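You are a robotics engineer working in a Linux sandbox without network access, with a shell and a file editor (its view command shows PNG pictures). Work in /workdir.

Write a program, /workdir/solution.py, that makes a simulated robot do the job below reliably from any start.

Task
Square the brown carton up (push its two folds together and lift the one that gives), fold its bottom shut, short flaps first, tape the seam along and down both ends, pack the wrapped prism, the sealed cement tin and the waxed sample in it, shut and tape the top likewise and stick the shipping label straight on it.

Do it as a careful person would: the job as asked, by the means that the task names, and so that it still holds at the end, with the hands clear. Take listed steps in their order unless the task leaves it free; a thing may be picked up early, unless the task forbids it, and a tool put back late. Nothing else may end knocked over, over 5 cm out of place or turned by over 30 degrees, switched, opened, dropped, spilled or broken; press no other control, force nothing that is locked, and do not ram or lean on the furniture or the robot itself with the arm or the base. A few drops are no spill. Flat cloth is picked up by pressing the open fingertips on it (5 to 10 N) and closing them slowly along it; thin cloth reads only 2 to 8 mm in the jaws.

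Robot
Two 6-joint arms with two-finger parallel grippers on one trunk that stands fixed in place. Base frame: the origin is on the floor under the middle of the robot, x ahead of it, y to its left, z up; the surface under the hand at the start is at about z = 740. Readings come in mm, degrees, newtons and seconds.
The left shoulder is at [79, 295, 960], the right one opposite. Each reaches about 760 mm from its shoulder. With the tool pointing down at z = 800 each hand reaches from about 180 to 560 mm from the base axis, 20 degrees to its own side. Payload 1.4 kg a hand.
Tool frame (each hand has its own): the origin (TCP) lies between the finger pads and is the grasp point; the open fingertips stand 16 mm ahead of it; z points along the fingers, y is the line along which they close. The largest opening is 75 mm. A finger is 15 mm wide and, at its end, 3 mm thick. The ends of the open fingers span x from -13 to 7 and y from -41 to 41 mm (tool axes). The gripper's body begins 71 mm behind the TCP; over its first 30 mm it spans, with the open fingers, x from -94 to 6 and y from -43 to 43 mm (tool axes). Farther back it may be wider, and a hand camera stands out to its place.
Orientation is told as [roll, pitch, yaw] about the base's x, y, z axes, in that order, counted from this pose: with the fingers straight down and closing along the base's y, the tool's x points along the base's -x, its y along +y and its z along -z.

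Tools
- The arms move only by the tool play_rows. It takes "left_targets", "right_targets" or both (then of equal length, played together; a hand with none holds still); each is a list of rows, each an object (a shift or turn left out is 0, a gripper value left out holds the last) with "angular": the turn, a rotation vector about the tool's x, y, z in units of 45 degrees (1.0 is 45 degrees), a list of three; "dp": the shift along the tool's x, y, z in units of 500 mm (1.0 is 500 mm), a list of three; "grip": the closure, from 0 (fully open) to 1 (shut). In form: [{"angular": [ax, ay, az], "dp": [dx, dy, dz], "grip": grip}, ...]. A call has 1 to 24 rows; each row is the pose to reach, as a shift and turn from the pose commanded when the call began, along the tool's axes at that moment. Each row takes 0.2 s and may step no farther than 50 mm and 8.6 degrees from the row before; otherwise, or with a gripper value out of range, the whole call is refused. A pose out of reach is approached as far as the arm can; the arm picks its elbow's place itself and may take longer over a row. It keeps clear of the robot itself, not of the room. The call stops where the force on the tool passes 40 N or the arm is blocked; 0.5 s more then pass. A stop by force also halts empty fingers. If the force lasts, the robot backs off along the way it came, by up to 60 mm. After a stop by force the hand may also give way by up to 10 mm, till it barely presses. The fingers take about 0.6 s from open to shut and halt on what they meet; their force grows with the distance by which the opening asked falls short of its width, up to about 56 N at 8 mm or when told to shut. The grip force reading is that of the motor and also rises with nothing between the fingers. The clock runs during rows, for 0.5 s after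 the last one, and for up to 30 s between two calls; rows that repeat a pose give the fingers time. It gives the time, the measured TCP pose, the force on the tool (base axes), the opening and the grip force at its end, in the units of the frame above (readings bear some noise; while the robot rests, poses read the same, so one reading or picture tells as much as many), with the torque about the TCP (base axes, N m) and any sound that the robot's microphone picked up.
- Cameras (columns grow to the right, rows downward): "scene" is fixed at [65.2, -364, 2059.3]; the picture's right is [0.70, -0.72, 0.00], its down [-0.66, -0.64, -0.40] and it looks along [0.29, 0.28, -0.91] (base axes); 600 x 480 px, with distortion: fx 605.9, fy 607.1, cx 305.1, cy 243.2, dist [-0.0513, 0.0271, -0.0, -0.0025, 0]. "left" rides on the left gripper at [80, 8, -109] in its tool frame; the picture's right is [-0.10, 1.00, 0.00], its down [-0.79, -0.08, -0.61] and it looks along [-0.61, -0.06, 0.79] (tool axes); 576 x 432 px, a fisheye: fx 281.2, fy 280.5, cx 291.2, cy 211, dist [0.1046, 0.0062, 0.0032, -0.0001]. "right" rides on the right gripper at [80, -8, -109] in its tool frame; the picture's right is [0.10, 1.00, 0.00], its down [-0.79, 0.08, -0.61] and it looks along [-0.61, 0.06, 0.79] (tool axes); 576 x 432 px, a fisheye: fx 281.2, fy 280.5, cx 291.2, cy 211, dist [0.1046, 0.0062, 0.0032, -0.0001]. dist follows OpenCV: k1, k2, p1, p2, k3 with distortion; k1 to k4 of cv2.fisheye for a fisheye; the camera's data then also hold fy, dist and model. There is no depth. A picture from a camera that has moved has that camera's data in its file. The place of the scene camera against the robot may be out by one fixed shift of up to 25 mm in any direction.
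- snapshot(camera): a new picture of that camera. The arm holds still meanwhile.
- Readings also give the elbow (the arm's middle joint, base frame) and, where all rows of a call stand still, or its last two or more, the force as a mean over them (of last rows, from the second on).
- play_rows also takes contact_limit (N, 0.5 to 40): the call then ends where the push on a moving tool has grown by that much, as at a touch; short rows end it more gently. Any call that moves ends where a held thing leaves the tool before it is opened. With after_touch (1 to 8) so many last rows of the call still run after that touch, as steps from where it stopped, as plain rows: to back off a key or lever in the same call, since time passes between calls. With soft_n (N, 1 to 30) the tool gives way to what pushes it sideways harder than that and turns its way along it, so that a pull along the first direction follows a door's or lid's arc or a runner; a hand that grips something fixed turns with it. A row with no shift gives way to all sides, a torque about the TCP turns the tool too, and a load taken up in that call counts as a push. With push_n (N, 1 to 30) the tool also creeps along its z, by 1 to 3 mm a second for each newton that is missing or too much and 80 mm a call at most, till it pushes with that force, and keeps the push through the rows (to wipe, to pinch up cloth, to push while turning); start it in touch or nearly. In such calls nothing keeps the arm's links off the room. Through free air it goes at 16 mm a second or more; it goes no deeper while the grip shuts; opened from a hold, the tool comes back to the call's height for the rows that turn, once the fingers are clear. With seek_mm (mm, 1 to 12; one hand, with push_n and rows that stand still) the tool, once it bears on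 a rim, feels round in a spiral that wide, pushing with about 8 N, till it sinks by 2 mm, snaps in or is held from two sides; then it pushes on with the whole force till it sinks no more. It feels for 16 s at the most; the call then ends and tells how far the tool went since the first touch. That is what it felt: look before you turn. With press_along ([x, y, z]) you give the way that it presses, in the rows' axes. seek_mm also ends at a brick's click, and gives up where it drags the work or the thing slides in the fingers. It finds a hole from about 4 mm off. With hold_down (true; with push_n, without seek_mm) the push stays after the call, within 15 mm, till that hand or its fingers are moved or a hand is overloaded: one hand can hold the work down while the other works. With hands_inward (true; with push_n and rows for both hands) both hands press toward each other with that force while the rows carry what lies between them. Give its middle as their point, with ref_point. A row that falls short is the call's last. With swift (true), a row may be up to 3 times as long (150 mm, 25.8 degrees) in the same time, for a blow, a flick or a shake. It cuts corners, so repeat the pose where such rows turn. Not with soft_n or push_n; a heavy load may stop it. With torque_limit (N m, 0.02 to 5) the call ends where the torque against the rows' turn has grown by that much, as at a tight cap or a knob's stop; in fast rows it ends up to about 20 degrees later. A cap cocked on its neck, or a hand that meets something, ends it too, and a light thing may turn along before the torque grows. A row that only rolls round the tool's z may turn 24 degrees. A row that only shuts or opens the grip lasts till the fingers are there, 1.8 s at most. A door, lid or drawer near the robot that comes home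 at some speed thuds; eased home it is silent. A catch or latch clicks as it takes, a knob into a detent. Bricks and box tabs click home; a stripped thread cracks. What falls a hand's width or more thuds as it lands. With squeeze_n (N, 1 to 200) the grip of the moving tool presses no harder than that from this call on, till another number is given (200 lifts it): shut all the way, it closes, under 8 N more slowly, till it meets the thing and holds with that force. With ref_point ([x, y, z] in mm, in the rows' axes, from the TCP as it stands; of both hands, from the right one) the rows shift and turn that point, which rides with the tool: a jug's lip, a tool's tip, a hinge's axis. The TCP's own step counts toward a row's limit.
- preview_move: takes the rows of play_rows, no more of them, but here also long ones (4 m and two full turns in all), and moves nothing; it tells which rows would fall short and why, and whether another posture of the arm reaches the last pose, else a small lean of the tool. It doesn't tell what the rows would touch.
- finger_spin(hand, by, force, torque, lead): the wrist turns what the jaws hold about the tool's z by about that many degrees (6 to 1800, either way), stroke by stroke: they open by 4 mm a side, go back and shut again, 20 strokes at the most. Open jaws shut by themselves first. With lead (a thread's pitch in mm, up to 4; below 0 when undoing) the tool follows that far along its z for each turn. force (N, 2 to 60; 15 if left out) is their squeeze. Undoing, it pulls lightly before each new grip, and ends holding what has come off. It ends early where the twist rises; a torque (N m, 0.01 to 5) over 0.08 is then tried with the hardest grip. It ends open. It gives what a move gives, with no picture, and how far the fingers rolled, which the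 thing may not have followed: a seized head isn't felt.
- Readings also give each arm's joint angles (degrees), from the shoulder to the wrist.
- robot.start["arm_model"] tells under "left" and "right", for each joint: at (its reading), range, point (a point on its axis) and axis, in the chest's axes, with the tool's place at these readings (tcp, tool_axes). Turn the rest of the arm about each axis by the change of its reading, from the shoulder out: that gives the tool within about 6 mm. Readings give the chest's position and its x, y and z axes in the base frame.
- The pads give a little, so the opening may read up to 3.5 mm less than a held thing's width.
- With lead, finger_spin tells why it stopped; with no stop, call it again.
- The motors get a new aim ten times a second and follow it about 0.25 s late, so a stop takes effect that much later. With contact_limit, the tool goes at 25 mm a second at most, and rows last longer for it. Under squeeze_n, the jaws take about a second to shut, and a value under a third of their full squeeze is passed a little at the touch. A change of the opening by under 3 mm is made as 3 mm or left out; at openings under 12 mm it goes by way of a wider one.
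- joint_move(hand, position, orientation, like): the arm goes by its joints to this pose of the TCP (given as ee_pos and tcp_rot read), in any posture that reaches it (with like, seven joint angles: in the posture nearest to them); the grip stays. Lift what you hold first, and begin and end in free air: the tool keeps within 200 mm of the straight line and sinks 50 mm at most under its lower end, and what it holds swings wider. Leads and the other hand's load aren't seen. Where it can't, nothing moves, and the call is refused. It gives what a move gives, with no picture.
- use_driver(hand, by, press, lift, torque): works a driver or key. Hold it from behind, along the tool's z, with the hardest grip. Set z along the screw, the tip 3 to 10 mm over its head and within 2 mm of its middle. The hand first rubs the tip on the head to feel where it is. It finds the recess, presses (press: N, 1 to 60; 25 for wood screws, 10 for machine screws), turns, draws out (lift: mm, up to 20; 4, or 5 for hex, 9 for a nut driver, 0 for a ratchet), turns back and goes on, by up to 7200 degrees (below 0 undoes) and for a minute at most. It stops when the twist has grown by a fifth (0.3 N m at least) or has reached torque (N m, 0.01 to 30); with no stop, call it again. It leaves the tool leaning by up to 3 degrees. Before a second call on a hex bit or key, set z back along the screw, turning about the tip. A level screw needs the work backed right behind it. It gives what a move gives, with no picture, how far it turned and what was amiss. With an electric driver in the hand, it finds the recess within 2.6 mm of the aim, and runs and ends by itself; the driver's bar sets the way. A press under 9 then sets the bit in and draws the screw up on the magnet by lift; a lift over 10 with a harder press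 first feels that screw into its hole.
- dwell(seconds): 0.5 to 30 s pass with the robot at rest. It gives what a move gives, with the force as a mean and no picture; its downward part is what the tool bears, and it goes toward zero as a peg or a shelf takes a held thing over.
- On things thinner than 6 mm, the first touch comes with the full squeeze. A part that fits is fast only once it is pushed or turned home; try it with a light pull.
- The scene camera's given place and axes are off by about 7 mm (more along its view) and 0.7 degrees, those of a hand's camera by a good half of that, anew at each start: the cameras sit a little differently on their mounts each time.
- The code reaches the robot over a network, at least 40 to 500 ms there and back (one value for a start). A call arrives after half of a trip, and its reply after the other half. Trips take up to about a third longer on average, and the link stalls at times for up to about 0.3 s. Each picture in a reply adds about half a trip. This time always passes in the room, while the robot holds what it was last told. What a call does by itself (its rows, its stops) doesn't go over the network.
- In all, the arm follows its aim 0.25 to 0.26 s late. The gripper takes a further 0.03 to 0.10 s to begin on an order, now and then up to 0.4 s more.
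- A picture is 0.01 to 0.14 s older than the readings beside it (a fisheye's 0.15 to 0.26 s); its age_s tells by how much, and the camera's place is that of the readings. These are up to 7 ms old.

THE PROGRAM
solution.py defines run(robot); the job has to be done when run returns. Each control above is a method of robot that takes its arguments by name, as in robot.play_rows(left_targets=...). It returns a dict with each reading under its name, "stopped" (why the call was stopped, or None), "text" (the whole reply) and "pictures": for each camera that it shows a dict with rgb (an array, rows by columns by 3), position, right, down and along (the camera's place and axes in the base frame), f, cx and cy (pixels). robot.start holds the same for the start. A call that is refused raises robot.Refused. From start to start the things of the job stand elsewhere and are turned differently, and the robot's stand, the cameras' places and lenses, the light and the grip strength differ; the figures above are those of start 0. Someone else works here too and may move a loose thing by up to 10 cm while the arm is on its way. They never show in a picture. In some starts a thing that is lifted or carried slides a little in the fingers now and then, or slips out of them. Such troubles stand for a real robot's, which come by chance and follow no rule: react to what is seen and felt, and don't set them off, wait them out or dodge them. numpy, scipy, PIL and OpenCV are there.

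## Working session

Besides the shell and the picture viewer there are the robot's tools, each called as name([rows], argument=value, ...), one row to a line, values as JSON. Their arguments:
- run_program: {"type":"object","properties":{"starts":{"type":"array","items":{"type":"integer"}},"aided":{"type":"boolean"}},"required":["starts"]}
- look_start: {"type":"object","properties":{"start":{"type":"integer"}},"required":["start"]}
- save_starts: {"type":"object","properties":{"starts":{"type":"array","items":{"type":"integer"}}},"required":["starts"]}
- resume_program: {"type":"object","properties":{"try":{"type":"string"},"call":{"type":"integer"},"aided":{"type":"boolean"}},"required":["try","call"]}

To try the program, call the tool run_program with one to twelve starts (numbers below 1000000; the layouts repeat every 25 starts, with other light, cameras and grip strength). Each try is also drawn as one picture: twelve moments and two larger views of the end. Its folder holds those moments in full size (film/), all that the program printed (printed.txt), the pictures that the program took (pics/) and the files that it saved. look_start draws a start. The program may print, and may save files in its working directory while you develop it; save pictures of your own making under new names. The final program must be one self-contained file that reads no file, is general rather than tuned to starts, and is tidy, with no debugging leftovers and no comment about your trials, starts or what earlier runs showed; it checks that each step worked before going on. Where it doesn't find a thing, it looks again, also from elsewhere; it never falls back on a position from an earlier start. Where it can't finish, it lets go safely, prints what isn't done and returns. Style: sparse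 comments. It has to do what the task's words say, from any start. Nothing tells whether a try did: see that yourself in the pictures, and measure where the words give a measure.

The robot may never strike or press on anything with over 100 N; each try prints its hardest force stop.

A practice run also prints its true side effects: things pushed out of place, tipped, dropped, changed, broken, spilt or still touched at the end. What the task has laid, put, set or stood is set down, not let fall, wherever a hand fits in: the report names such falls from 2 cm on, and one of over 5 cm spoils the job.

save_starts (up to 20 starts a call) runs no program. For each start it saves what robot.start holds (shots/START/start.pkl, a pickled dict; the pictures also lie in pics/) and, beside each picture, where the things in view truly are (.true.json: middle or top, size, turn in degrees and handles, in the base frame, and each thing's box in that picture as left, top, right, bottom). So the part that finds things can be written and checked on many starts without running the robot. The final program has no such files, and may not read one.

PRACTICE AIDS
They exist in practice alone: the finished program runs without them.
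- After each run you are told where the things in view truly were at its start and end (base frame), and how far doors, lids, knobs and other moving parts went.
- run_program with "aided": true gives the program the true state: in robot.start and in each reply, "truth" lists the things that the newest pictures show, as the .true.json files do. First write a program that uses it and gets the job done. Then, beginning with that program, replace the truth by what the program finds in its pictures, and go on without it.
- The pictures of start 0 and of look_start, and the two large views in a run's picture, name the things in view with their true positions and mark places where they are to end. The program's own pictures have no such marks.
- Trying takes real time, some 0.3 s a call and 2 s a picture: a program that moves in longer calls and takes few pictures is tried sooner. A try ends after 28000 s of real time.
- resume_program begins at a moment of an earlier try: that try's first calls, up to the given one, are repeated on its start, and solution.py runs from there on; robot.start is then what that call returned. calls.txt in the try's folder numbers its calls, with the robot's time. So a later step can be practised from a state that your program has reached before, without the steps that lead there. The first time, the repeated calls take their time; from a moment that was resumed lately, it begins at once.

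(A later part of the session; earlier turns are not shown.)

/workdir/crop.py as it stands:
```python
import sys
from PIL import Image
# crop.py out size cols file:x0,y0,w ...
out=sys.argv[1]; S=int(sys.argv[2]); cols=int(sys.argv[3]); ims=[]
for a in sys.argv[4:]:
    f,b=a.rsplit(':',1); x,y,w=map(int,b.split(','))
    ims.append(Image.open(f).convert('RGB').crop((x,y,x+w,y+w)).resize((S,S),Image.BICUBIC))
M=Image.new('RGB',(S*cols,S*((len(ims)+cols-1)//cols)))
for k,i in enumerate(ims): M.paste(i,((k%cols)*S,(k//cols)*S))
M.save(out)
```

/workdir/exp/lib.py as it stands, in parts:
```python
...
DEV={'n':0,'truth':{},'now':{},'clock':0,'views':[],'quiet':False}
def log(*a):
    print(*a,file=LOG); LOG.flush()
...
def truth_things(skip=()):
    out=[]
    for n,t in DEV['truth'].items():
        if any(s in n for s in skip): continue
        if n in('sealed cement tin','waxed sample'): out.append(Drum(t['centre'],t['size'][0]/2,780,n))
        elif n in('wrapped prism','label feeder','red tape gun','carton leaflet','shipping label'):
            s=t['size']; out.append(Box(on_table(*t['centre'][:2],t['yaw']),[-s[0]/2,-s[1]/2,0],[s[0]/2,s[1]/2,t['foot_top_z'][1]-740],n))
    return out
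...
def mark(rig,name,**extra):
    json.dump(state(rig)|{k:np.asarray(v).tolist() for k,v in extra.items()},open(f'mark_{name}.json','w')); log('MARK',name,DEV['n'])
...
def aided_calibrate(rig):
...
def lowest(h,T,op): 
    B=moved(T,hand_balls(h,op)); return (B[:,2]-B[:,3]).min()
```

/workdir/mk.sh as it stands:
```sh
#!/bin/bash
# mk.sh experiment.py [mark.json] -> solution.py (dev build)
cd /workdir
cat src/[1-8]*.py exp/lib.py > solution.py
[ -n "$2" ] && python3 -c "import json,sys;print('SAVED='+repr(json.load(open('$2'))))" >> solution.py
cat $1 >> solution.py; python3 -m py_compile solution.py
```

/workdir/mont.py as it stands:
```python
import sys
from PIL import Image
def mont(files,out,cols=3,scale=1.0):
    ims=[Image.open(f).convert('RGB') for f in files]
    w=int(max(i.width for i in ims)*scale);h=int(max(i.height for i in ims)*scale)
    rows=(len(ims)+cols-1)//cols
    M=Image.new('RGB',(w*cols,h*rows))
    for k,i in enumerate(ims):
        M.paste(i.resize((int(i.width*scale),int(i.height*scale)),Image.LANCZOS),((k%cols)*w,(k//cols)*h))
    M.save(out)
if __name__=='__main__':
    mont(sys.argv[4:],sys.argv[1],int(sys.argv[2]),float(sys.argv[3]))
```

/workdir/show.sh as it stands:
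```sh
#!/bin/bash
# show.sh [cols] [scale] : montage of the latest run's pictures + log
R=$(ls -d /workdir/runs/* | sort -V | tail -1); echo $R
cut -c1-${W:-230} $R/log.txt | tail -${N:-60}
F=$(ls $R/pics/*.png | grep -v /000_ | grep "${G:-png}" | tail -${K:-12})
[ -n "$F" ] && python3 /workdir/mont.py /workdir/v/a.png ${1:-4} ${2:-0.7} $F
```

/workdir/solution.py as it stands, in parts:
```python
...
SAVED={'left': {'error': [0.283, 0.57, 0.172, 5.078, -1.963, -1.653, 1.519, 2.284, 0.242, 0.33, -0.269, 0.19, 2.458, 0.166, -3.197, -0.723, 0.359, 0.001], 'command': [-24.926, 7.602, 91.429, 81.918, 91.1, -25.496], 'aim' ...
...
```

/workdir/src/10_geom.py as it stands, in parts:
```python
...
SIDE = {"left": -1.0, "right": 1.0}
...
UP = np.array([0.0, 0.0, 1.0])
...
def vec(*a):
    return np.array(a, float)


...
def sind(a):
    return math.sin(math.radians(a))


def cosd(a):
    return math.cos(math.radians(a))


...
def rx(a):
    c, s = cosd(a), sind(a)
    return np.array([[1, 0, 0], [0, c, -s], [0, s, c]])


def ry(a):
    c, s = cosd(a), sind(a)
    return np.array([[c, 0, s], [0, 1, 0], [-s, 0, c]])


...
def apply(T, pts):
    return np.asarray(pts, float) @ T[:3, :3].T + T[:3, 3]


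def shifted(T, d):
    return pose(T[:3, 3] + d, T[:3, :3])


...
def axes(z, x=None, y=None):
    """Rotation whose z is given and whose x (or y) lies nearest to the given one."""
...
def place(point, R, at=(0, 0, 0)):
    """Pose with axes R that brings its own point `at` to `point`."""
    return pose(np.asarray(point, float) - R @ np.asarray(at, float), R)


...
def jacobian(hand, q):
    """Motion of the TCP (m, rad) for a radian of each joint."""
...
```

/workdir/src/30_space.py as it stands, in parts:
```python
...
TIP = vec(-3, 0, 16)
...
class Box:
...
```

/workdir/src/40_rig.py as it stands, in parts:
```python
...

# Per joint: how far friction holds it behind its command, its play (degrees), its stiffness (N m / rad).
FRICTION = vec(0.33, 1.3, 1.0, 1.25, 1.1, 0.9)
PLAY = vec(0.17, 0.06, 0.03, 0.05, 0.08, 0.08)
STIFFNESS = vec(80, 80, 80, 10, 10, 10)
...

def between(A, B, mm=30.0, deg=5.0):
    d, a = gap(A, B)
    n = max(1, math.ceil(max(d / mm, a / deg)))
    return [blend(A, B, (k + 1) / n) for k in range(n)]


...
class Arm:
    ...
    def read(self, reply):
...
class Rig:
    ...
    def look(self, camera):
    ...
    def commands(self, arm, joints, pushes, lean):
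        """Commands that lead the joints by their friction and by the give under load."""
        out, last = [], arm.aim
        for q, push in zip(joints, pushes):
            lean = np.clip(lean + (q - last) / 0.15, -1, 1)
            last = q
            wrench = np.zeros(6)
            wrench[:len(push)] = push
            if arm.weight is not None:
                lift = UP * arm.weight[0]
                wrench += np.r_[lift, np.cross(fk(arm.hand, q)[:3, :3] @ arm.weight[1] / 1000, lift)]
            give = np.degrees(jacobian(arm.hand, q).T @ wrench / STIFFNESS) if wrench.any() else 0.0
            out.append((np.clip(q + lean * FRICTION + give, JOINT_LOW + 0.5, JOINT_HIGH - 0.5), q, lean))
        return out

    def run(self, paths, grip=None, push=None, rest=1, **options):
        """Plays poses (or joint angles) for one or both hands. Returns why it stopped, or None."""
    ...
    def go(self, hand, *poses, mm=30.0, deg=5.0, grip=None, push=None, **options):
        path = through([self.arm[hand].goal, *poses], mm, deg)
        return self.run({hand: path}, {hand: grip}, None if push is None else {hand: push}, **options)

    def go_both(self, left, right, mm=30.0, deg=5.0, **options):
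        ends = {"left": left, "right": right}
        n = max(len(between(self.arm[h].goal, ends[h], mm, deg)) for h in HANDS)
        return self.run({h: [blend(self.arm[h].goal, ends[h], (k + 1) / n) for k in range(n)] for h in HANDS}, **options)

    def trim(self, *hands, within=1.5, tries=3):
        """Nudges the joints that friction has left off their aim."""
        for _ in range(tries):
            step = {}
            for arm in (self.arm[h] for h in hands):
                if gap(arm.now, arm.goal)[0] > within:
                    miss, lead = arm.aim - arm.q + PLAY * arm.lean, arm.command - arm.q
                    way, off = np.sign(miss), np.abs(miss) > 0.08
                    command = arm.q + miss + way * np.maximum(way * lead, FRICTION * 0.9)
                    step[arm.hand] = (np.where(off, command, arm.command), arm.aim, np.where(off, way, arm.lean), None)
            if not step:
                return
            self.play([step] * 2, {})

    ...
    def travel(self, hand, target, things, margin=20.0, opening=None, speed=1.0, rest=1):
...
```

```bash
cd /workdir; python3 - <<'EOF'
s=open('src/40_rig.py').read()
s=s.replace('''# Per joint: how far friction holds it behind its command, its play (degrees), its stiffness (N m / rad).
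FRICTION = vec(0.33, 1.3, 1.0, 1.25, 1.1, 0.9)
''','''# Per joint: how far friction holds it behind its command, its droop, its play (degrees), its stiffness (N m / rad).
FRICTION = vec(0.38, 1.05, 0.95, 1.28, 1.12, 0.87)
DROOP = vec(0, 0.22, 0.2, 0.05, 0, 0)
''')
s=s.replace('''def between(A, B''','''def friction(q):
    return FRICTION + vec(0, 0.9 * sind(q[1]), 0, 0, 0, 0)


def between(A, B''')
s=s.replace("q + lean * FRICTION + give","q + lean * friction(q) - DROOP + give")
s=s.replace("within=1.5, tries=3","within=3.5, tries=2").replace("np.abs(miss) > 0.08","np.abs(miss) > np.where(miss * arm.lean > 0, 0.1, 0.35)")
s=s.replace("np.maximum(way * lead, FRICTION * 0.9)","np.maximum(way * lead, 0.85 * friction(arm.q) - way * DROOP)")
open('src/40_rig.py','w').write(s)
EOF
cat > exp/e5.py <<'EOF'
def main(rig):
    if 'SAVED' in globals(): C=np.array(SAVED['C'])
    else:
        C=aided_calibrate(rig); mark(rig,'cal',C=C)
    TH=truth_things()+[Box(C,(-110,-127,0),(260,127,13),'flat')]
    def tip(h,s,z,tilt,fwd):
        R=C[:3,:3]@ry(SIDE[h]*tilt)@rx(fwd)@axes(-UP,x=(0,-1,0))
        T=place(apply(C,(s,0,0)),R,TIP); return shifted(T,UP*(740+z-lowest(h,T,0)))
    L=lambda s,z:tip('left',s,z,32,20); R=lambda s,z,t=32:tip('right',s,z,t,25)
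    rig.travel('left',L(-119,25),TH,opening=0); rig.travel('right',R(272,25),TH,opening=0)
    rig.go_both(L(-119,-3),R(272,1),mm=6)
    u=C[:3,0]
    for f in (4,8): rig.run({'left':[L(-119,0)]},push={'left':-UP*f+u*f*.4},rest=2)
    rig.go('right',R(253,0),mm=3); rig.go('right',R(253,0),push=-u*4,rest=2)
    rig.look('left'); rig.look('right')
    def arc(a): return R(104+150*cosd(a),150*sind(a)-4-8*min(1,a/60),32-a*17/90)
    last=2
    for a in (12,30,60,90):
        A=np.arange(last+2,a+.1,2)
        rig.run({'right':[arc(t) for t in A]},push={'right':[-u*np.interp(t,[15,60],[4,1]) for t in A]},rest=2); last=a
        rig.look('scene')
    mark(rig,'sq',C=C)
    for a in (70,45):
        rig.run({'right':[arc(t) for t in np.arange(last-2.5,a-.1,-2.5)]},rest=2); last=a
        rig.look('scene')
EOF
./mk.sh exp/e5.py exp/m20_cal.json
```

```text
(no output)
```

resume_program(try="010_start20", call=32, aided=true)

```text
start 20: the program ran to its end; ended at 101 s after 21 calls; force stops 0; side effects: ship carton is still touched; ship carton right is still touched; picture: runs/012_start20/film.png
truly, at the start (base frame, mm): brown carton middle [463.0, -23.0, 742.0], turned -74.0 degrees; wrapped prism middle [385.0, 274.0, 760.0], turned -79.0 degrees; brown carton inside top [420.0, -35.0, 818.0], turned -74.0 degrees; sealed cement tin middle [476.0, 202.0, 760.0], turned -155.0 degrees; waxed sample middle [526.0, 292.0, 760.0], turned -165.0 degrees; shipping label middle [624.0, 200.0, 815.0], turned -95.0 degrees; brown carton left bottom flap middle [371.0, -13.0, 748.0], turned to 0.0 degrees (shut 90.0, open 0.0); brown carton front bottom flap middle [377.0, -48.0, 742.0], turned to 0.0 degrees (shut 90.0, open 0.0); brown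 carton left wall middle [453.0, 11.0, 748.0], turned to 2.0 degrees (shut 90.0, open 0.0); brown carton back bottom flap middle [419.0, -191.0, 751.0], turned to 0.0 degrees (shut 90.0, open 0.0); brown carton back wall middle [505.0, -167.0, 751.0], turned to 178.0 degrees (shut 90.0, open 0.0); brown carton left top flap middle [534.0, 35.0, 748.0], turned to 0.0 degrees (shut 90.0, open 0.0); brown carton front top flap middle [548.0, 2.0, 742.0], turned to 0.0 degrees (shut 90.0, open 0.0); label feeder middle [650.0, 198.0, 777.0], turned -95.0 degrees; brown carton back top flap middle [590.0, -142.0, 751.0], turned to 0.0 degrees (shut 90.0, open 0.0)
truly, at the end (base frame, mm): brown carton middle [464.0, -9.0, 772.0], turned -72.0 degrees; wrapped prism middle [385.0, 274.0, 760.0], turned -79.0 degrees; brown carton inside top [415.0, -3.0, 846.0], turned -72.0 degrees; sealed cement tin middle [476.0, 202.0, 760.0], turned -155.0 degrees; waxed sample middle [526.0, 292.0, 760.0], turned -165.0 degrees; shipping label middle [624.0, 200.0, 815.0], turned -95.0 degrees; brown carton left wall middle [452.0, 25.0, 768.0], turned to 2.0 degrees (shut 90.0, open 0.0); brown carton right wall middle [520.0, -177.0, 825.0], turned to 2.0 degrees (shut 90.0, open 0.0); brown carton left bottom flap middle [372.0, -2.0, 768.0], turned to 0.0 degrees (shut 90.0, open 0.0); brown carton right bottom flap middle [439.0, -204.0, 825.0], turned to -0.0 degrees (shut 90.0, open 0.0); brown carton back wall middle [508.0, -143.0, 822.0], turned to 178.0 degrees (shut 90.0, open 0.0); brown carton left top flap middle [533.0, 52.0, 768.0], turned to 0.0 degrees (shut 90.0, open 0.0); brown carton front bottom flap middle [379.0, -37.0, 772.0], turned to -0.0 degrees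 (shut 90.0, open 0.0); brown carton back bottom flap middle [424.0, -171.0, 822.0], turned to 0.0 degrees (shut 90.0, open 0.0); brown carton back top flap middle [593.0, -115.0, 822.0], turned to 0.0 degrees (shut 90.0, open 0.0); brown carton front top flap middle [548.0, 19.0, 772.0], turned to -0.0 degrees (shut 90.0, open 0.0)
truly, parts that move: brown carton left bottom flap turns from 90 (shut) to 0 (open) degrees: 0 at the start, 0 to 0 on the way, 0 at the end; brown carton front bottom flap turns from 90 (shut) to 0 (open) degrees: 0 at the start, 0 to 0 on the way, -0 at the end; brown carton left wall turns from 90 (shut) to 0 (open) degrees: 2 at the start, 2 to 2 on the way, 2 at the end; brown carton back bottom flap turns from 90 (shut) to 0 (open) degrees: 0 at the start, 0 to 0 on the way, 0 at the end; brown carton back wall turns from 90 (shut) to 0 (open) degrees: 178 at the start, 178 to 178 on the way, 178 at the end; brown carton left top flap turns from 90 (shut) to 0 (open) degrees: 0 at the start, 0 to 0 on the way, 0 at the end; brown carton front top flap turns from 90 (shut) to 0 (open) degrees: 0 at the start, 0 to 0 on the way, -0 at the end; brown carton back top flap turns from 90 (shut) to 0 (open) degrees: 0 at the start, 0 to 0 on the way, 0 at the end
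```

```bash
cd /workdir; K=8 ./show.sh 4 0.55
```

```text
/workdir/runs/012_start20
33 t70 l [413 98 776] e[-6.9 2.1 -4.5]/1.1 F[-1 -0 2] o0.0 g41 
34 t73 r [ 532 -293 778] e[ 0.9 0.6 -3 ]/0.7 F[-3 1 1] o0.0 g41 
35 t74 l [414 98 754] e[-6.2 1.4 1.4]/1.0 F[-2 2 5] o0.0 g40 | r [ 533 -292 757] e[1.1 1.2 0.6]/0.3 F[-0 -0 2] o0.0 g41 
36 t76 l [413 97 755] e[-6.8 0.5 -0.8]/1.1 F[0 2 4] o0.0 g41 
37 t77 l [412 95 754] e[-8 -0.7 -1.8]/1.3 F[1 1 4] o0.0 g41 
38 t79 r [ 529 -283 756] e[ 3.2 -7.8 0.2]/1.1 F[ 3 -2 0] o0.0 g40 
39 t80 r [ 527 -276 756] e[ 1.2 -0.6 0.3]/0.5 F[ 4 -4 -1] o0.0 g41 
40 snap left lb=0 rb=-0 fb=0 Kb=0 lt=0 Kt=0 ft=0 Kw=178 lw=2 [461.0, -16.0, 742.0] -74.0 0
41 snap right lb=0 rb=-0 fb=0 Kb=0 lt=0 Kt=0 ft=0 Kw=178 lw=2 rw=2 [461.0, -16.0, 742.0] -74.0 0
42 t83 r [ 524 -275 779] e[-1.1 -2.3 -2.1]/0.4 F[ 4 -4 -2] o0.0 g41 
43 snap scene lb=0 rb=-0 fb=0 Kb=0 lt=0 Kt=0 ft=0 Kw=178 lw=2 rw=2 [460.0, -16.0, 749.0] -74.0 4
44 t86 r [ 528 -266 824] e[ 7.1 -10.3 0.3]/2.1 F[ 4 -5 -0] o0.0 g41 
45 snap scene lb=0 rb=-0 fb=0 Kb=0 lt=0 Kt=0 ft=0 Kw=178 lw=2 rw=2 [461.0, -13.0, 762.0] -73.0 10
46 t90 r [ 529 -244 882] e[ 24 -42.2 8 ]/8.9 F[ 6 -9 2] o0.0 g41 
47 snap scene lb=0 rb=-0 fb=0 Kb=0 lt=0 Kt=0 ft=0 Kw=178 lw=2 rw=2 [462.0, -8.0, 779.0] -72.0 20
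48 t94 r [ 557 -193 944] e[ 73.3 -63.8 49.6]/21.2 F[ 8 -12 8] o0.0 g41 
49 snap scene lb=0 rb=-0 fb=0 Kb=0 lt=0 rt=-0 ft=0 Kw=178 lw=2 rw=2 [472.0, 7.0, 798.0] -64.0 31
MARK sq 49
50 t97 r [ 545 -222 908] e[ 46.7 -42.9 22.3]/14.2 F[ 2 -8 4] o0.0 g41 
51 snap scene lb=0 rb=-0 fb=0 Kb=0 lt=0 Kt=0 ft=0 Kw=178 lw=2 rw=2 [467.0, -1.0, 787.0] -68.0 24
52 t100 r [ 536 -251 858] e[ 21.9 -18.2 5.5]/6.6 F[-1 -3 1] o0.0 g40 
53 snap scene lb=0 rb=-0 fb=-0 Kb=0 lt=0 Kt=0 ft=-0 Kw=178 lw=2 rw=2 [464.0, -9.0, 772.0] -72.0 16
```

View /workdir/v/a.png

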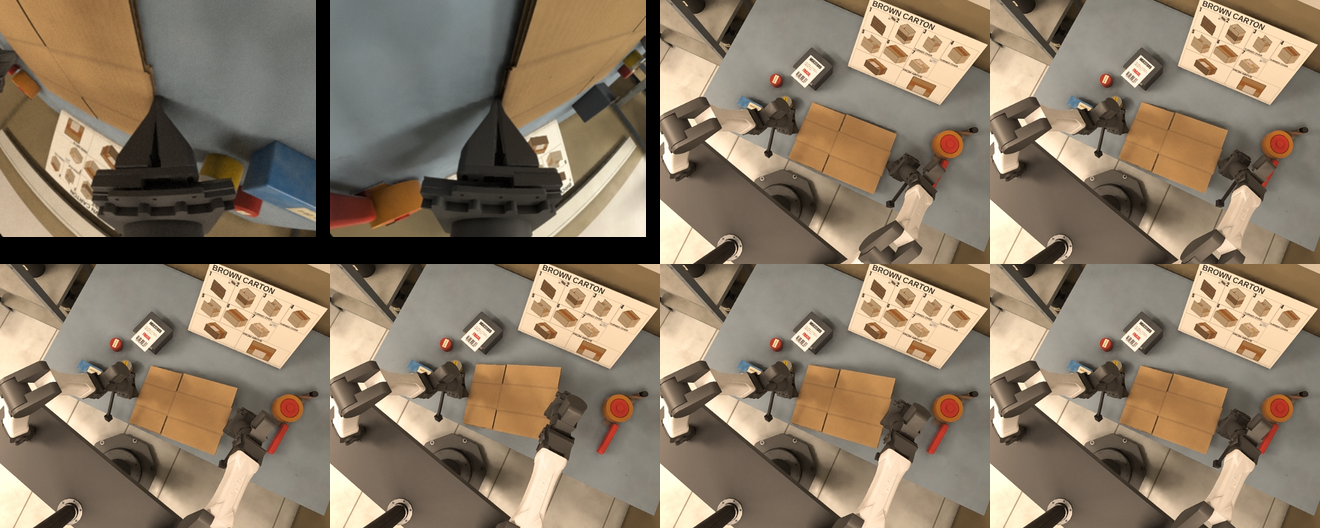

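```bash
cd /workdir; ls runs/012_start20/pics/*.png | head -8; python3 crop.py v/a.png 440 3 runs/010_start20/pics/039_left.png:265,130,130 runs/010_start20/pics/040_right.png:335,130,130 runs/012_start20/pics/*9_right.png:315,130,130
```

```text
runs/012_start20/pics/052_left.png
runs/012_start20/pics/053_right.png
runs/012_start20/pics/056_scene.png
runs/012_start20/pics/058_scene.png
runs/012_start20/pics/060_scene.png
runs/012_start20/pics/062_scene.png
runs/012_start20/pics/064_scene.png
runs/012_start20/pics/066_scene.pngTraceback (most recent call last):
  File "/workdir/crop.py", line 7, in <module>
    ims.append(Image.open(f).convert('RGB').crop((x,y,x+w,y+w)).resize((S,S),Image.BICUBIC))
               ~~~~~~~~~~^^^
    fp = builtins.open(filename, "rb")
FileNotFoundError: [Errno 2] No such file or directory: 'runs/010_start20/pics/039_left.png'
```

View /workdir/v/a.png

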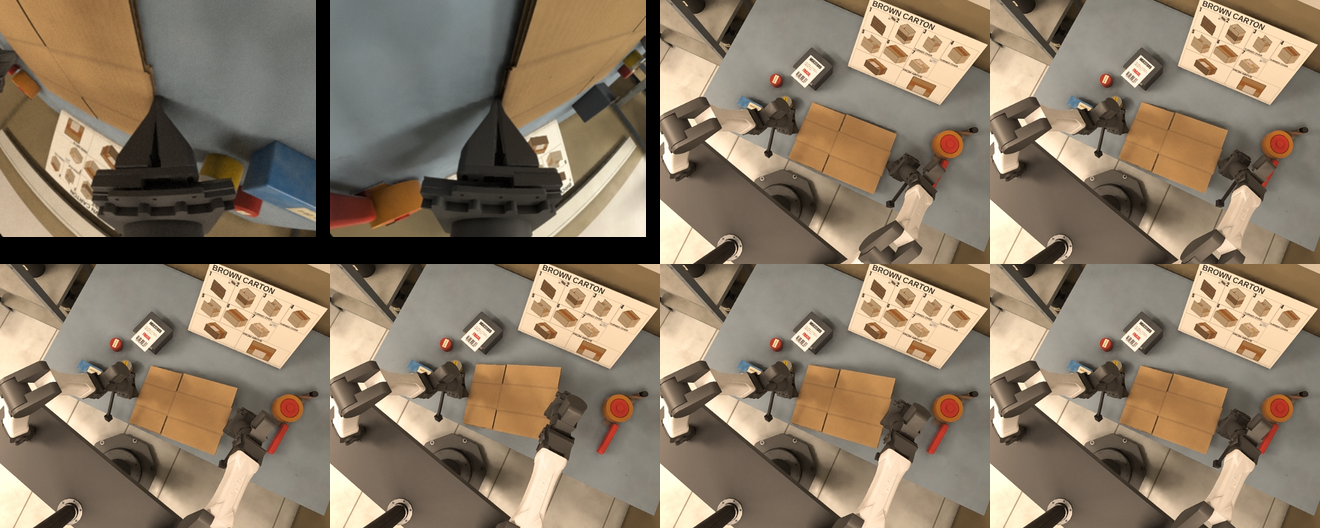

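```bash
cd /workdir; rm v/a.png; python3 crop.py v/a.png 480 2 runs/012_start20/pics/052_left.png:210,70,160 runs/012_start20/pics/053_right.png:250,70,160
```

```text
(no output)
```

View /workdir/v/a.png

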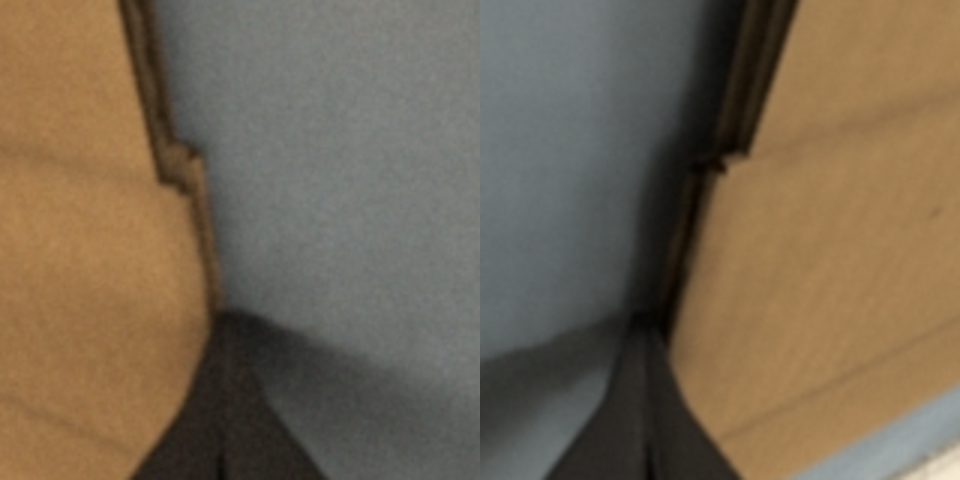

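```bash
cd /workdir; cat >> exp/lib.py <<'EOF'
def torques(rig,h):
    a=rig.arm[h]; t=-jacobian(h,a.q).T@np.r_[a.force,a.moment]; log('    ',h,'lead',a.command-a.q,'tau',t)
EOF
cat > exp/e5.py <<'EOF'
def main(rig):
    C=np.array(SAVED['C'])
    TH=truth_things()+[Box(C,(-110,-127,0),(260,127,13),'flat')]
    def tip(h,s,z,tilt,fwd):
        R=C[:3,:3]@ry(SIDE[h]*tilt)@rx(fwd)@axes(-UP,x=(0,-1,0))
        T=place(apply(C,(s,0,0)),R,TIP); return shifted(T,UP*(740+z-lowest(h,T,0)))
    L=lambda s,z:tip('left',s,z,18,15); R=lambda s,z,t=32:tip('right',s,z,t,25)
    rig.travel('left',L(-119,25),TH,opening=0); rig.travel('right',R(272,25),TH,opening=0)
    rig.go_both(L(-119,-3),R(272,1),mm=6)
    u=C[:3,0]
    rig.run({'left':[L(-119,0)]},push={'left':-UP*10+u*2},rest=2); torques(rig,'left')
    rig.run({'left':[L(-119,0)]},push={'left':-UP*25+u*5},rest=2); torques(rig,'left')
    rig.go('right',R(253,0),mm=3)
    for f in (6,12,18,24,30):
        rig.run({'right':[R(253,0)]*6,'left':[L(-119,0)]*6},push={'right':[-u*(f-5+k) for k in range(6)],'left':[-UP*25+u*(5+.5*(f-5+k)) for k in range(6)]},rest=2); torques(rig,'right')
        rig.look('scene')
        if DEV['now']['brown carton back wall']['now']<175: break
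EOF
./mk.sh exp/e5.py exp/m20_cal.json
```

```text
(no output)
```

resume_program(try="010_start20", call=32, aided=true)

```text
start 20: the program ran to its end; ended at 91 s after 16 calls; force stops 0; side effects: ship carton is still touched; ship carton right is still touched; picture: runs/013_start20/film.png
truly, at the start (base frame, mm): brown carton middle [463.0, -23.0, 742.0], turned -74.0 degrees; wrapped prism middle [385.0, 274.0, 760.0], turned -79.0 degrees; brown carton inside top [420.0, -35.0, 818.0], turned -74.0 degrees; sealed cement tin middle [476.0, 202.0, 760.0], turned -155.0 degrees; waxed sample middle [526.0, 292.0, 760.0], turned -165.0 degrees; shipping label middle [624.0, 200.0, 815.0], turned -95.0 degrees; brown carton left bottom flap middle [371.0, -13.0, 748.0], turned to 0.0 degrees (shut 90.0, open 0.0); brown carton front bottom flap middle [377.0, -48.0, 742.0], turned to 0.0 degrees (shut 90.0, open 0.0); brown carton left wall middle [453.0, 11.0, 748.0], turned to 2.0 degrees (shut 90.0, open 0.0); brown carton back bottom flap middle [419.0, -191.0, 751.0], turned to 0.0 degrees (shut 90.0, open 0.0); brown carton back wall middle [505.0, -167.0, 751.0], turned to 178.0 degrees (shut 90.0, open 0.0); brown carton left top flap middle [534.0, 35.0, 748.0], turned to 0.0 degrees (shut 90.0, open 0.0); brown carton front top flap middle [548.0, 2.0, 742.0], turned to 0.0 degrees (shut 90.0, open 0.0); label feeder middle [650.0, 198.0, 777.0], turned -95.0 degrees; brown carton back top flap middle [590.0, -142.0, 751.0], turned to 0.0 degrees (shut 90.0, open 0.0)
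truly, at the end (base frame, mm): brown carton middle [458.0, -12.0, 742.0], turned -73.0 degrees; wrapped prism middle [385.0, 274.0, 760.0], turned -79.0 degrees; brown carton inside top [416.0, -25.0, 819.0], turned -73.0 degrees; sealed cement tin middle [476.0, 202.0, 760.0], turned -155.0 degrees; waxed sample middle [526.0, 292.0, 760.0], turned -165.0 degrees; shipping label middle [624.0, 200.0, 815.0], turned -95.0 degrees; brown carton left wall middle [448.0, 21.0, 748.0], turned to 2.0 degrees (shut 90.0, open 0.0); brown carton right wall middle [512.0, -190.0, 745.0], turned to 2.0 degrees (shut 90.0, open 0.0); brown carton left bottom flap middle [367.0, -4.0, 748.0], turned to 0.0 degrees (shut 90.0, open 0.0); brown carton right bottom flap middle [431.0, -214.0, 745.0], turned to -0.0 degrees (shut 90.0, open 0.0); brown carton back wall middle [502.0, -156.0, 751.0], turned to 178.0 degrees (shut 90.0, open 0.0); brown carton left top flap middle [529.0, 46.0, 748.0], turned to 0.0 degrees (shut 90.0, open 0.0); brown carton front bottom flap middle [373.0, -38.0, 742.0], turned to 0.0 degrees (shut 90.0, open 0.0); brown carton back bottom flap middle [417.0, -182.0, 751.0], turned to 0.0 degrees (shut 90.0, open 0.0); brown carton back top flap middle [587.0, -130.0, 751.0], turned to 0.0 degrees (shut 90.0, open 0.0); brown carton front top flap middle [543.0, 14.0, 742.0], turned to 0.0 degrees (shut 90.0, open 0.0)
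truly, parts that move: brown carton left bottom flap turns from 90 (shut) to 0 (open) degrees: 0 at the start, 0 to 0 on the way, 0 at the end; brown carton front bottom flap turns from 90 (shut) to 0 (open) degrees: 0 at the start, 0 to 0 on the way, 0 at the end; brown carton left wall turns from 90 (shut) to 0 (open) degrees: 2 at the start, 2 to 2 on the way, 2 at the end; brown carton back bottom flap turns from 90 (shut) to 0 (open) degrees: 0 at the start, 0 to 0 on the way, 0 at the end; brown carton back wall turns from 90 (shut) to 0 (open) degrees: 178 at the start, 178 to 178 on the way, 178 at the end; brown carton left top flap turns from 90 (shut) to 0 (open) degrees: 0 at the start, 0 to 0 on the way, 0 at the end; brown carton front top flap turns from 90 (shut) to 0 (open) degrees: 0 at the start, 0 to 0 on the way, 0 at the end; brown carton back top flap turns from 90 (shut) to 0 (open) degrees: 0 at the start, 0 to 0 on the way, 0 at the end
```

```bash
cd /workdir; K=3 ./show.sh 3 0.55
```

```text
/workdir/runs/013_start20
33 t70 l [415 95 779] e[-7.1 1.2 -2.5]/1.2 F[-1 -0 2] o0.0 g41 
34 t72 r [ 532 -294 778] e[ 0.7 0 -2.9]/0.6 F[-3 1 1] o0.0 g41 
35 t74 l [419 93 755] e[-2.5 -0.8 1.4]/0.5 F[1 0 3] o0.0 g40 | r [ 533 -293 758] e[1.8 0.6 0.9]/0.4 F[-0 -0 2] o0.0 g41 
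36 t76 l [417 92 755] e[-4.5 -2.1 -2.2]/0.8 F[2 0 5] o0.0 g41 
     left lead [ 0.1  0.7  1.6  4.3 -0.2  0.2] tau [ 0.5  2.2  1.9  0.8 -0.  -0.1]
37 t77 l [411 91 750] e[-11.1 -2.5 -7.3]/1.9 F[ 5 -1 11] o0.0 g41 
     left lead [ 0.4  4.2  3.3  9.3  0.8 -0.7] tau [ 0.8  5.4  4.7  2.   0.1 -0.2]
38 t79 r [ 529 -283 756] e[ 3.3 -7.4 0.4]/1.2 F[ 4 -2 -1] o0.0 g41 
39 t81 r [ 528 -277 756] e[ 2.2 -1.3 0.5]/0.8 F[ 3 -6 -1] o0.0 g41 | l [413 89 752] e[-8.7 -4.7 -5.3]/1.5 F[ 2 3 13] o0.0 g40 
     right lead [ 2.3 -1.3  0.9  2.8 -3.6  1.8] tau [ 2.8  0.4  1.1  0.8 -0.9  0.3]
40 snap scene lb=0 rb=-0 fb=0 Kb=0 lt=0 Kt=0 ft=0 Kw=178 lw=2 [461.0, -18.0, 742.0] -74.0 0
41 t84 r [ 527 -275 756] e[0.5 0.7 0.6]/0.6 F[ 6 -11 -1] o0.0 g41 | l [415 88 752] e[-6.9 -5.7 -4.6]/1.2 F[ 3 5 15] o0.0 g40 
     right lead [ 4.1 -0.8  1.1  6.  -8.   3.1] tau [ 5.4  1.3  2.5  1.6 -1.7  0.5]
42 snap scene lb=0 rb=-0 fb=0 Kb=0 lt=0 Kt=0 ft=0 Kw=178 lw=2 [461.0, -18.0, 742.0] -74.0 0
43 t86 r [ 526 -272 757] e[0.1 3.1 1 ]/0.7 F[ 7 -16 -1] o0.0 g41 | l [416 88 753] e[-5.9 -6.1 -3.9]/1.0 F[ 2 8 16] o0.0 g40 
     right lead [  5.9  -0.5   1.8   8.9 -12.4   4.3] tau [ 7.7  1.3  2.9  2.  -2.5  0.8]
44 snap scene lb=0 rb=-0 fb=0 Kb=0 lt=0 Kt=0 ft=0 Kw=178 lw=2 [461.0, -18.0, 742.0] -74.0 0
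45 t89 r [ 526 -270 757] e[-0.6 5.2 1.3]/0.8 F[ 9 -21 -1] o0.0 g40 | l [417 87 753] e[-5.3 -6.7 -3.5]/0.9 F[ 1 11 16] o0.0 g40 
     right lead [  7.7   0.1   2.   12.2 -16.8   5.4] tau [10.3  2.   3.8  2.5 -3.2  1. ]
46 snap scene lb=0 rb=-0 fb=0 Kb=0 lt=0 Kt=0 ft=0 Kw=178 lw=2 [461.0, -18.0, 742.0] -74.0 0
47 t91 r [ 524 -263 757] e[-1.7 12.6 1.6]/1.5 F[ 8 -23 -1] o0.0 g40 | l [414 91 753] e[-8.4 -2.9 -3.6]/1.6 F[-2 16 19] o0.0 g40 
     right lead [  8.9   0.3   2.8  15.  -21.    6.5] tau [11.1  2.   3.7  2.4 -3.6  1.1]
48 snap scene lb=0 rb=-0 fb=0 Kb=0 lt=0 Kt=0 ft=0 Kw=178 lw=2 [458.0, -12.0, 742.0] -73.0 0
```

```bash
cd /workdir; cat > exp/e5.py <<'EOF'
def main(rig):
    C=np.array(SAVED['C'])
    TH=truth_things()+[Box(C,(-110,-127,0),(260,127,13),'flat')]
    def tip(h,s,z,tilt,fwd):
        R=C[:3,:3]@ry(SIDE[h]*tilt)@rx(fwd)@axes(-UP,x=(0,-1,0))
        T=place(apply(C,(s,0,0)),R,TIP); return shifted(T,UP*(740+z-lowest(h,T,0)))
    L=lambda s,z:tip('left',s,z,0,10); R=lambda s,z,t=35:tip('right',s,z,t,25)
    rig.travel('left',L(-121,25),TH,opening=0); rig.travel('right',R(272,25),TH,opening=0)
    rig.go_both(L(-121,-3),R(272,1),mm=6)
    u=C[:3,0]
    rig.run({'left':[L(-121,0)]},push={'left':-UP*20+u*2},rest=2)
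    rig.go('right',R(253,0),mm=3); f0=0
    for f in (8,16,24,30):
        F=np.linspace(f0,f,5); f0=f
        rig.run({'right':[R(251,0)]*5,'left':[L(-121,0)]*5},push={'right':[-u*x for x in F],'left':[-UP*20+u*(2+.8*x) for x in F]},rest=0)
        rig.go('right',R(250,22),mm=4,push=-u*f)
        rig.look('scene')
        if DEV['now']['brown carton back wall']['now']<175: break
        rig.go('right',R(251,1),mm=6,push=-u*f)
    rig.look('left'); rig.look('right'); mark(rig,'open',C=C)
EOF
./mk.sh exp/e5.py exp/m20_cal.json
```

```text
(no output)
```

resume_program(try="010_start20", call=32, aided=true)

```text
start 20: the program ran to its end; ended at 100 s after 23 calls; force stops 0; side effects: ship carton right is still touched; ship carton left is still touched; picture: runs/014_start20/film.png
truly, at the start (base frame, mm): brown carton middle [463.0, -23.0, 742.0], turned -74.0 degrees; wrapped prism middle [385.0, 274.0, 760.0], turned -79.0 degrees; brown carton inside top [420.0, -35.0, 818.0], turned -74.0 degrees; sealed cement tin middle [476.0, 202.0, 760.0], turned -155.0 degrees; waxed sample middle [526.0, 292.0, 760.0], turned -165.0 degrees; shipping label middle [624.0, 200.0, 815.0], turned -95.0 degrees; brown carton left bottom flap middle [371.0, -13.0, 748.0], turned to 0.0 degrees (shut 90.0, open 0.0); brown carton front bottom flap middle [377.0, -48.0, 742.0], turned to 0.0 degrees (shut 90.0, open 0.0); brown carton left wall middle [453.0, 11.0, 748.0], turned to 2.0 degrees (shut 90.0, open 0.0); brown carton back bottom flap middle [419.0, -191.0, 751.0], turned to 0.0 degrees (shut 90.0, open 0.0); brown carton back wall middle [505.0, -167.0, 751.0], turned to 178.0 degrees (shut 90.0, open 0.0); brown carton left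 top flap middle [534.0, 35.0, 748.0], turned to 0.0 degrees (shut 90.0, open 0.0); brown carton front top flap middle [548.0, 2.0, 742.0], turned to 0.0 degrees (shut 90.0, open 0.0); label feeder middle [650.0, 198.0, 777.0], turned -95.0 degrees; brown carton back top flap middle [590.0, -142.0, 751.0], turned to 0.0 degrees (shut 90.0, open 0.0)
truly, at the end (base frame, mm): brown carton middle [462.0, -18.0, 742.0], turned -73.0 degrees; wrapped prism middle [385.0, 274.0, 760.0], turned -79.0 degrees; brown carton inside top [419.0, -31.0, 819.0], turned -73.0 degrees; sealed cement tin middle [476.0, 202.0, 760.0], turned -155.0 degrees; waxed sample middle [526.0, 292.0, 760.0], turned -165.0 degrees; shipping label middle [624.0, 200.0, 815.0], turned -95.0 degrees; brown carton left wall middle [452.0, 15.0, 748.0], turned to 2.0 degrees (shut 90.0, open 0.0); brown carton right wall middle [515.0, -196.0, 744.0], turned to 2.0 degrees (shut 90.0, open 0.0); brown carton left bottom flap middle [371.0, -9.0, 748.0], turned to 0.0 degrees (shut 90.0, open 0.0); brown carton right bottom flap middle [434.0, -220.0, 744.0], turned to -0.0 degrees (shut 90.0, open 0.0); brown carton back wall middle [505.0, -162.0, 751.0], turned to 178.0 degrees (shut 90.0, open 0.0); brown carton left top flap middle [533.0, 40.0, 748.0], turned to 0.0 degrees (shut 90.0, open 0.0); brown carton front bottom flap middle [377.0, -44.0, 742.0], turned to -0.0 degrees (shut 90.0, open 0.0); brown carton back bottom flap middle [420.0, -187.0, 751.0], turned to 0.0 degrees (shut 90.0, open 0.0); brown carton front top flap middle [547.0, 7.0, 742.0], turned to 0.0 degrees (shut 90.0, open 0.0); brown carton back top flap middle [590.0, -137.0, 751.0], turned to 0.0 degrees (shut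 90.0, open 0.0)
truly, parts that move: brown carton left bottom flap turns from 90 (shut) to 0 (open) degrees: 0 at the start, 0 to 0 on the way, 0 at the end; brown carton front bottom flap turns from 90 (shut) to 0 (open) degrees: 0 at the start, 0 to 0 on the way, -0 at the end; brown carton left wall turns from 90 (shut) to 0 (open) degrees: 2 at the start, 2 to 2 on the way, 2 at the end; brown carton back bottom flap turns from 90 (shut) to 0 (open) degrees: 0 at the start, 0 to 0 on the way, 0 at the end; brown carton back wall turns from 90 (shut) to 0 (open) degrees: 178 at the start, 178 to 178 on the way, 178 at the end; brown carton left top flap turns from 90 (shut) to 0 (open) degrees: 0 at the start, 0 to 0 on the way, 0 at the end; brown carton front top flap turns from 90 (shut) to 0 (open) degrees: 0 at the start, 0 to 0 on the way, 0 at the end; brown carton back top flap turns from 90 (shut) to 0 (open) degrees: 0 at the start, 0 to 0 on the way, 0 at the end
```

```bash
cd /workdir; K=3 ./show.sh 3 0.55
```

```text
/workdir/runs/014_start20
33 t69 l [420 89 780] e[-3.4 -2.4 -1.8]/0.6 F[-1 -0 2] o0.0 g41 
34 t72 r [ 532 -294 776] e[ 0.1 0.2 -4 ]/0.7 F[-3 1 1] o0.0 g41 
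35 t74 l [423 89 755] e[-1.2 -2.2 1.5]/0.2 F[ 1 -1 0] o0.0 g40 | r [ 533 -293 757] e[1.6 0.9 0.2]/0.2 F[-0 -0 2] o0.0 g41 
36 t75 l [420 89 752] e[-4.1 -3.1 -4.8]/0.5 F[ 3 -1 11] o0.0 g41 
37 t77 r [ 529 -283 756] e[ 2.5 -7.3 0.3]/1.2 F[ 3 -3 -0] o0.0 g41 
38 t79 r [ 527 -278 756] e[ 1.1 -3.7 0.4]/0.6 F[ 3 -8 1] o0.0 g40 | l [421 85 753] e[-3 -6.5 -4.1]/0.7 F[ 1 4 12] o0.0 g41 
39 t81 r [ 524 -278 772] e[-1.1 -4.8 -5.6]/0.8 F[ 3 -8 -1] o0.0 g41 
40 snap scene lb=0 rb=-0 fb=0 Kb=0 lt=0 ft=0 Kt=0 Kw=178 lw=2 [461.0, -19.0, 746.0] -74.0 2
41 t83 r [ 527 -277 755] e[ 1.7 -2.7 -0.9]/0.8 F[ 0 -10 6] o0.0 g40 
42 t85 r [ 527 -274 756] e[0.8 0.1 0.5]/0.4 F[ 2 -13 3] o0.0 g41 | l [422 83 753] e[-1.6 -8.1 -3.4]/1.0 F[-2 10 11] o0.0 g41 
43 t87 r [ 526 -274 775] e[ 0.3 -1.2 -1.9]/0.3 F[ 6 -16 -1] o0.0 g41 
44 snap scene lb=0 rb=-0 fb=0 Kb=0 lt=0 ft=0 Kt=0 Kw=178 lw=2 [462.0, -19.0, 747.0] -74.0 3
45 t88 r [ 526 -274 756] e[ 0.3 0.1 -0.3]/0.3 F[ 2 -16 4] o0.0 g41 
46 t90 r [ 525 -272 756] e[-0.6 2.5 0.7]/0.1 F[ 3 -19 4] o0.0 g40 | l [424 82 754] e[-0.2 -9.4 -2.4]/1.4 F[-3 15 14] o0.0 g41 
47 t92 r [ 526 -271 780] e[0.9 2.1 2.8]/0.2 F[ 8 -22 -0] o0.0 g40 
48 snap scene lb=0 rb=-0 fb=0 Kb=0 lt=0 ft=0 Kt=0 Kw=178 lw=2 [462.0, -19.0, 749.0] -74.0 4
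49 t94 r [ 527 -271 756] e[ 0.8 3.4 -0.2]/0.5 F[ 3 -23 6] o0.0 g41 
50 t96 r [ 526 -269 756] e[0.4 5.5 1 ]/0.5 F[ 6 -26 5] o0.0 g40 | l [425 81 754] e[ 0.8 -10.5 -2.3]/1.7 F[-2 20 12] o0.0 g40 
51 t98 r [ 525 -269 780] e[-0.1 4.3 2.3]/0.4 F[ 9 -26 -1] o0.0 g40 
52 snap scene lb=0 rb=-0 fb=-0 Kb=0 lt=0 ft=0 Kt=0 Kw=178 lw=2 [462.0, -19.0, 749.0] -74.0 4
53 t100 r [ 526 -268 756] e[-0 5.6 -0.1]/0.4 F[ 4 -28 4] o0.0 g40 
54 snap left lb=0 rb=-0 fb=-0 Kb=0 lt=0 ft=0 Kt=0 Kw=178 lw=2 [462.0, -18.0, 742.0] -73.0 0
55 snap right lb=0 rb=-0 fb=-0 Kb=0 lt=0 ft=0 Kt=0 Kw=178 lw=2 rw=2 [462.0, -18.0, 742.0] -73.0 0
MARK open 55
```

```bash
cd /workdir
cat > exp/e5.py <<'EOF'
def main(rig):
    C=np.array(SAVED['C'])
    TH=truth_things()+[Box(C,(-110,-127,0),(260,127,13),'flat')]
    def tip(h,s,z,tilt,fwd):
        R=C[:3,:3]@ry(SIDE[h]*tilt)@rx(fwd)@axes(-UP,x=(0,-1,0))
        T=place(apply(C,(s,0,0)),R,TIP); return shifted(T,UP*(740+z-lowest(h,T,0)))
    L=lambda s,z:tip('left',s,z,35,0); R=lambda s,z,t=35:tip('right',s,z,t,10)
    rig.travel('left',L(-121,25),TH,opening=0); rig.travel('right',R(272,25),TH,opening=0)
    rig.go_both(L(-121,-3),R(272,5),mm=6)
    u=C[:3,0]
    rig.run({'left':[L(-121,0)]},push={'left':-UP*20+u*2},rest=2)
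    rig.go('right',R(253,5),mm=3); f0=0
    for f in (4,8,12,16,20,24,30):
        F=np.linspace(f0,f,3); z=25 if f0 else 5; f0=f
        rig.run({'right':[R(253,z)]*3,'left':[L(-121,0)]*3},push={'right':[-u*x for x in F],'left':[-UP*20+u*(2+.7*x) for x in F]},rest=0)
        if z==5: rig.look('right'); rig.go('right',R(253,25),mm=4,push=-u*f)
        rig.look('right')
        if DEV['now']['brown carton back wall']['now']<175: break
    rig.look('left'); rig.look('scene'); mark(rig,'open',C=C)
EOF
./mk.sh exp/e5.py exp/m20_cal.json
```

```text
(no output)
```

resume_program(try="010_start20", call=32, aided=true)

```text
start 20: the program ran to its end; ended at 91 s after 23 calls; force stops 0; side effects: ship carton is still touched; ship carton right is still touched; picture: runs/015_start20/film.png
truly, at the start (base frame, mm): brown carton middle [463.0, -23.0, 742.0], turned -74.0 degrees; wrapped prism middle [385.0, 274.0, 760.0], turned -79.0 degrees; brown carton inside top [420.0, -35.0, 818.0], turned -74.0 degrees; sealed cement tin middle [476.0, 202.0, 760.0], turned -155.0 degrees; waxed sample middle [526.0, 292.0, 760.0], turned -165.0 degrees; shipping label middle [624.0, 200.0, 815.0], turned -95.0 degrees; brown carton left bottom flap middle [371.0, -13.0, 748.0], turned to 0.0 degrees (shut 90.0, open 0.0); brown carton front bottom flap middle [377.0, -48.0, 742.0], turned to 0.0 degrees (shut 90.0, open 0.0); brown carton left wall middle [453.0, 11.0, 748.0], turned to 2.0 degrees (shut 90.0, open 0.0); brown carton back bottom flap middle [419.0, -191.0, 751.0], turned to 0.0 degrees (shut 90.0, open 0.0); brown carton back wall middle [505.0, -167.0, 751.0], turned to 178.0 degrees (shut 90.0, open 0.0); brown carton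 left top flap middle [534.0, 35.0, 748.0], turned to 0.0 degrees (shut 90.0, open 0.0); brown carton front top flap middle [548.0, 2.0, 742.0], turned to 0.0 degrees (shut 90.0, open 0.0); label feeder middle [650.0, 198.0, 777.0], turned -95.0 degrees; brown carton back top flap middle [590.0, -142.0, 751.0], turned to 0.0 degrees (shut 90.0, open 0.0)
truly, at the end (base frame, mm): brown carton middle [459.0, -9.0, 755.0], turned -73.0 degrees; wrapped prism middle [385.0, 274.0, 760.0], turned -79.0 degrees; brown carton inside top [414.0, -14.0, 831.0], turned -73.0 degrees; sealed cement tin middle [476.0, 202.0, 760.0], turned -155.0 degrees; waxed sample middle [526.0, 292.0, 760.0], turned -165.0 degrees; shipping label middle [624.0, 200.0, 815.0], turned -95.0 degrees; brown carton left wall middle [448.0, 25.0, 757.0], turned to 2.0 degrees (shut 90.0, open 0.0); brown carton right wall middle [514.0, -184.0, 779.0], turned to 2.0 degrees (shut 90.0, open 0.0); brown carton left bottom flap middle [367.0, -1.0, 757.0], turned to 0.0 degrees (shut 90.0, open 0.0); brown carton right bottom flap middle [433.0, -210.0, 779.0], turned to -0.0 degrees (shut 90.0, open 0.0); brown carton back wall middle [503.0, -150.0, 781.0], turned to 178.0 degrees (shut 90.0, open 0.0); brown carton left top flap middle [529.0, 50.0, 757.0], turned to 0.0 degrees (shut 90.0, open 0.0); brown carton front bottom flap middle [374.0, -36.0, 755.0], turned to 0.0 degrees (shut 90.0, open 0.0); brown carton back bottom flap middle [418.0, -177.0, 781.0], turned to 0.0 degrees (shut 90.0, open 0.0); brown carton front top flap middle [544.0, 17.0, 755.0], turned to 0.0 degrees (shut 90.0, open 0.0); brown carton back top flap middle [588.0, -124.0, 781.0], turned to 0.0 degrees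 (shut 90.0, open 0.0)
truly, parts that move: brown carton left bottom flap turns from 90 (shut) to 0 (open) degrees: 0 at the start, 0 to 0 on the way, 0 at the end; brown carton front bottom flap turns from 90 (shut) to 0 (open) degrees: 0 at the start, 0 to 0 on the way, 0 at the end; brown carton left wall turns from 90 (shut) to 0 (open) degrees: 2 at the start, 2 to 2 on the way, 2 at the end; brown carton back bottom flap turns from 90 (shut) to 0 (open) degrees: 0 at the start, 0 to 0 on the way, 0 at the end; brown carton back wall turns from 90 (shut) to 0 (open) degrees: 178 at the start, 178 to 178 on the way, 178 at the end; brown carton left top flap turns from 90 (shut) to 0 (open) degrees: 0 at the start, 0 to 0 on the way, 0 at the end; brown carton front top flap turns from 90 (shut) to 0 (open) degrees: 0 at the start, 0 to 0 on the way, 0 at the end; brown carton back top flap turns from 90 (shut) to 0 (open) degrees: 0 at the start, 0 to 0 on the way, 0 at the end
```

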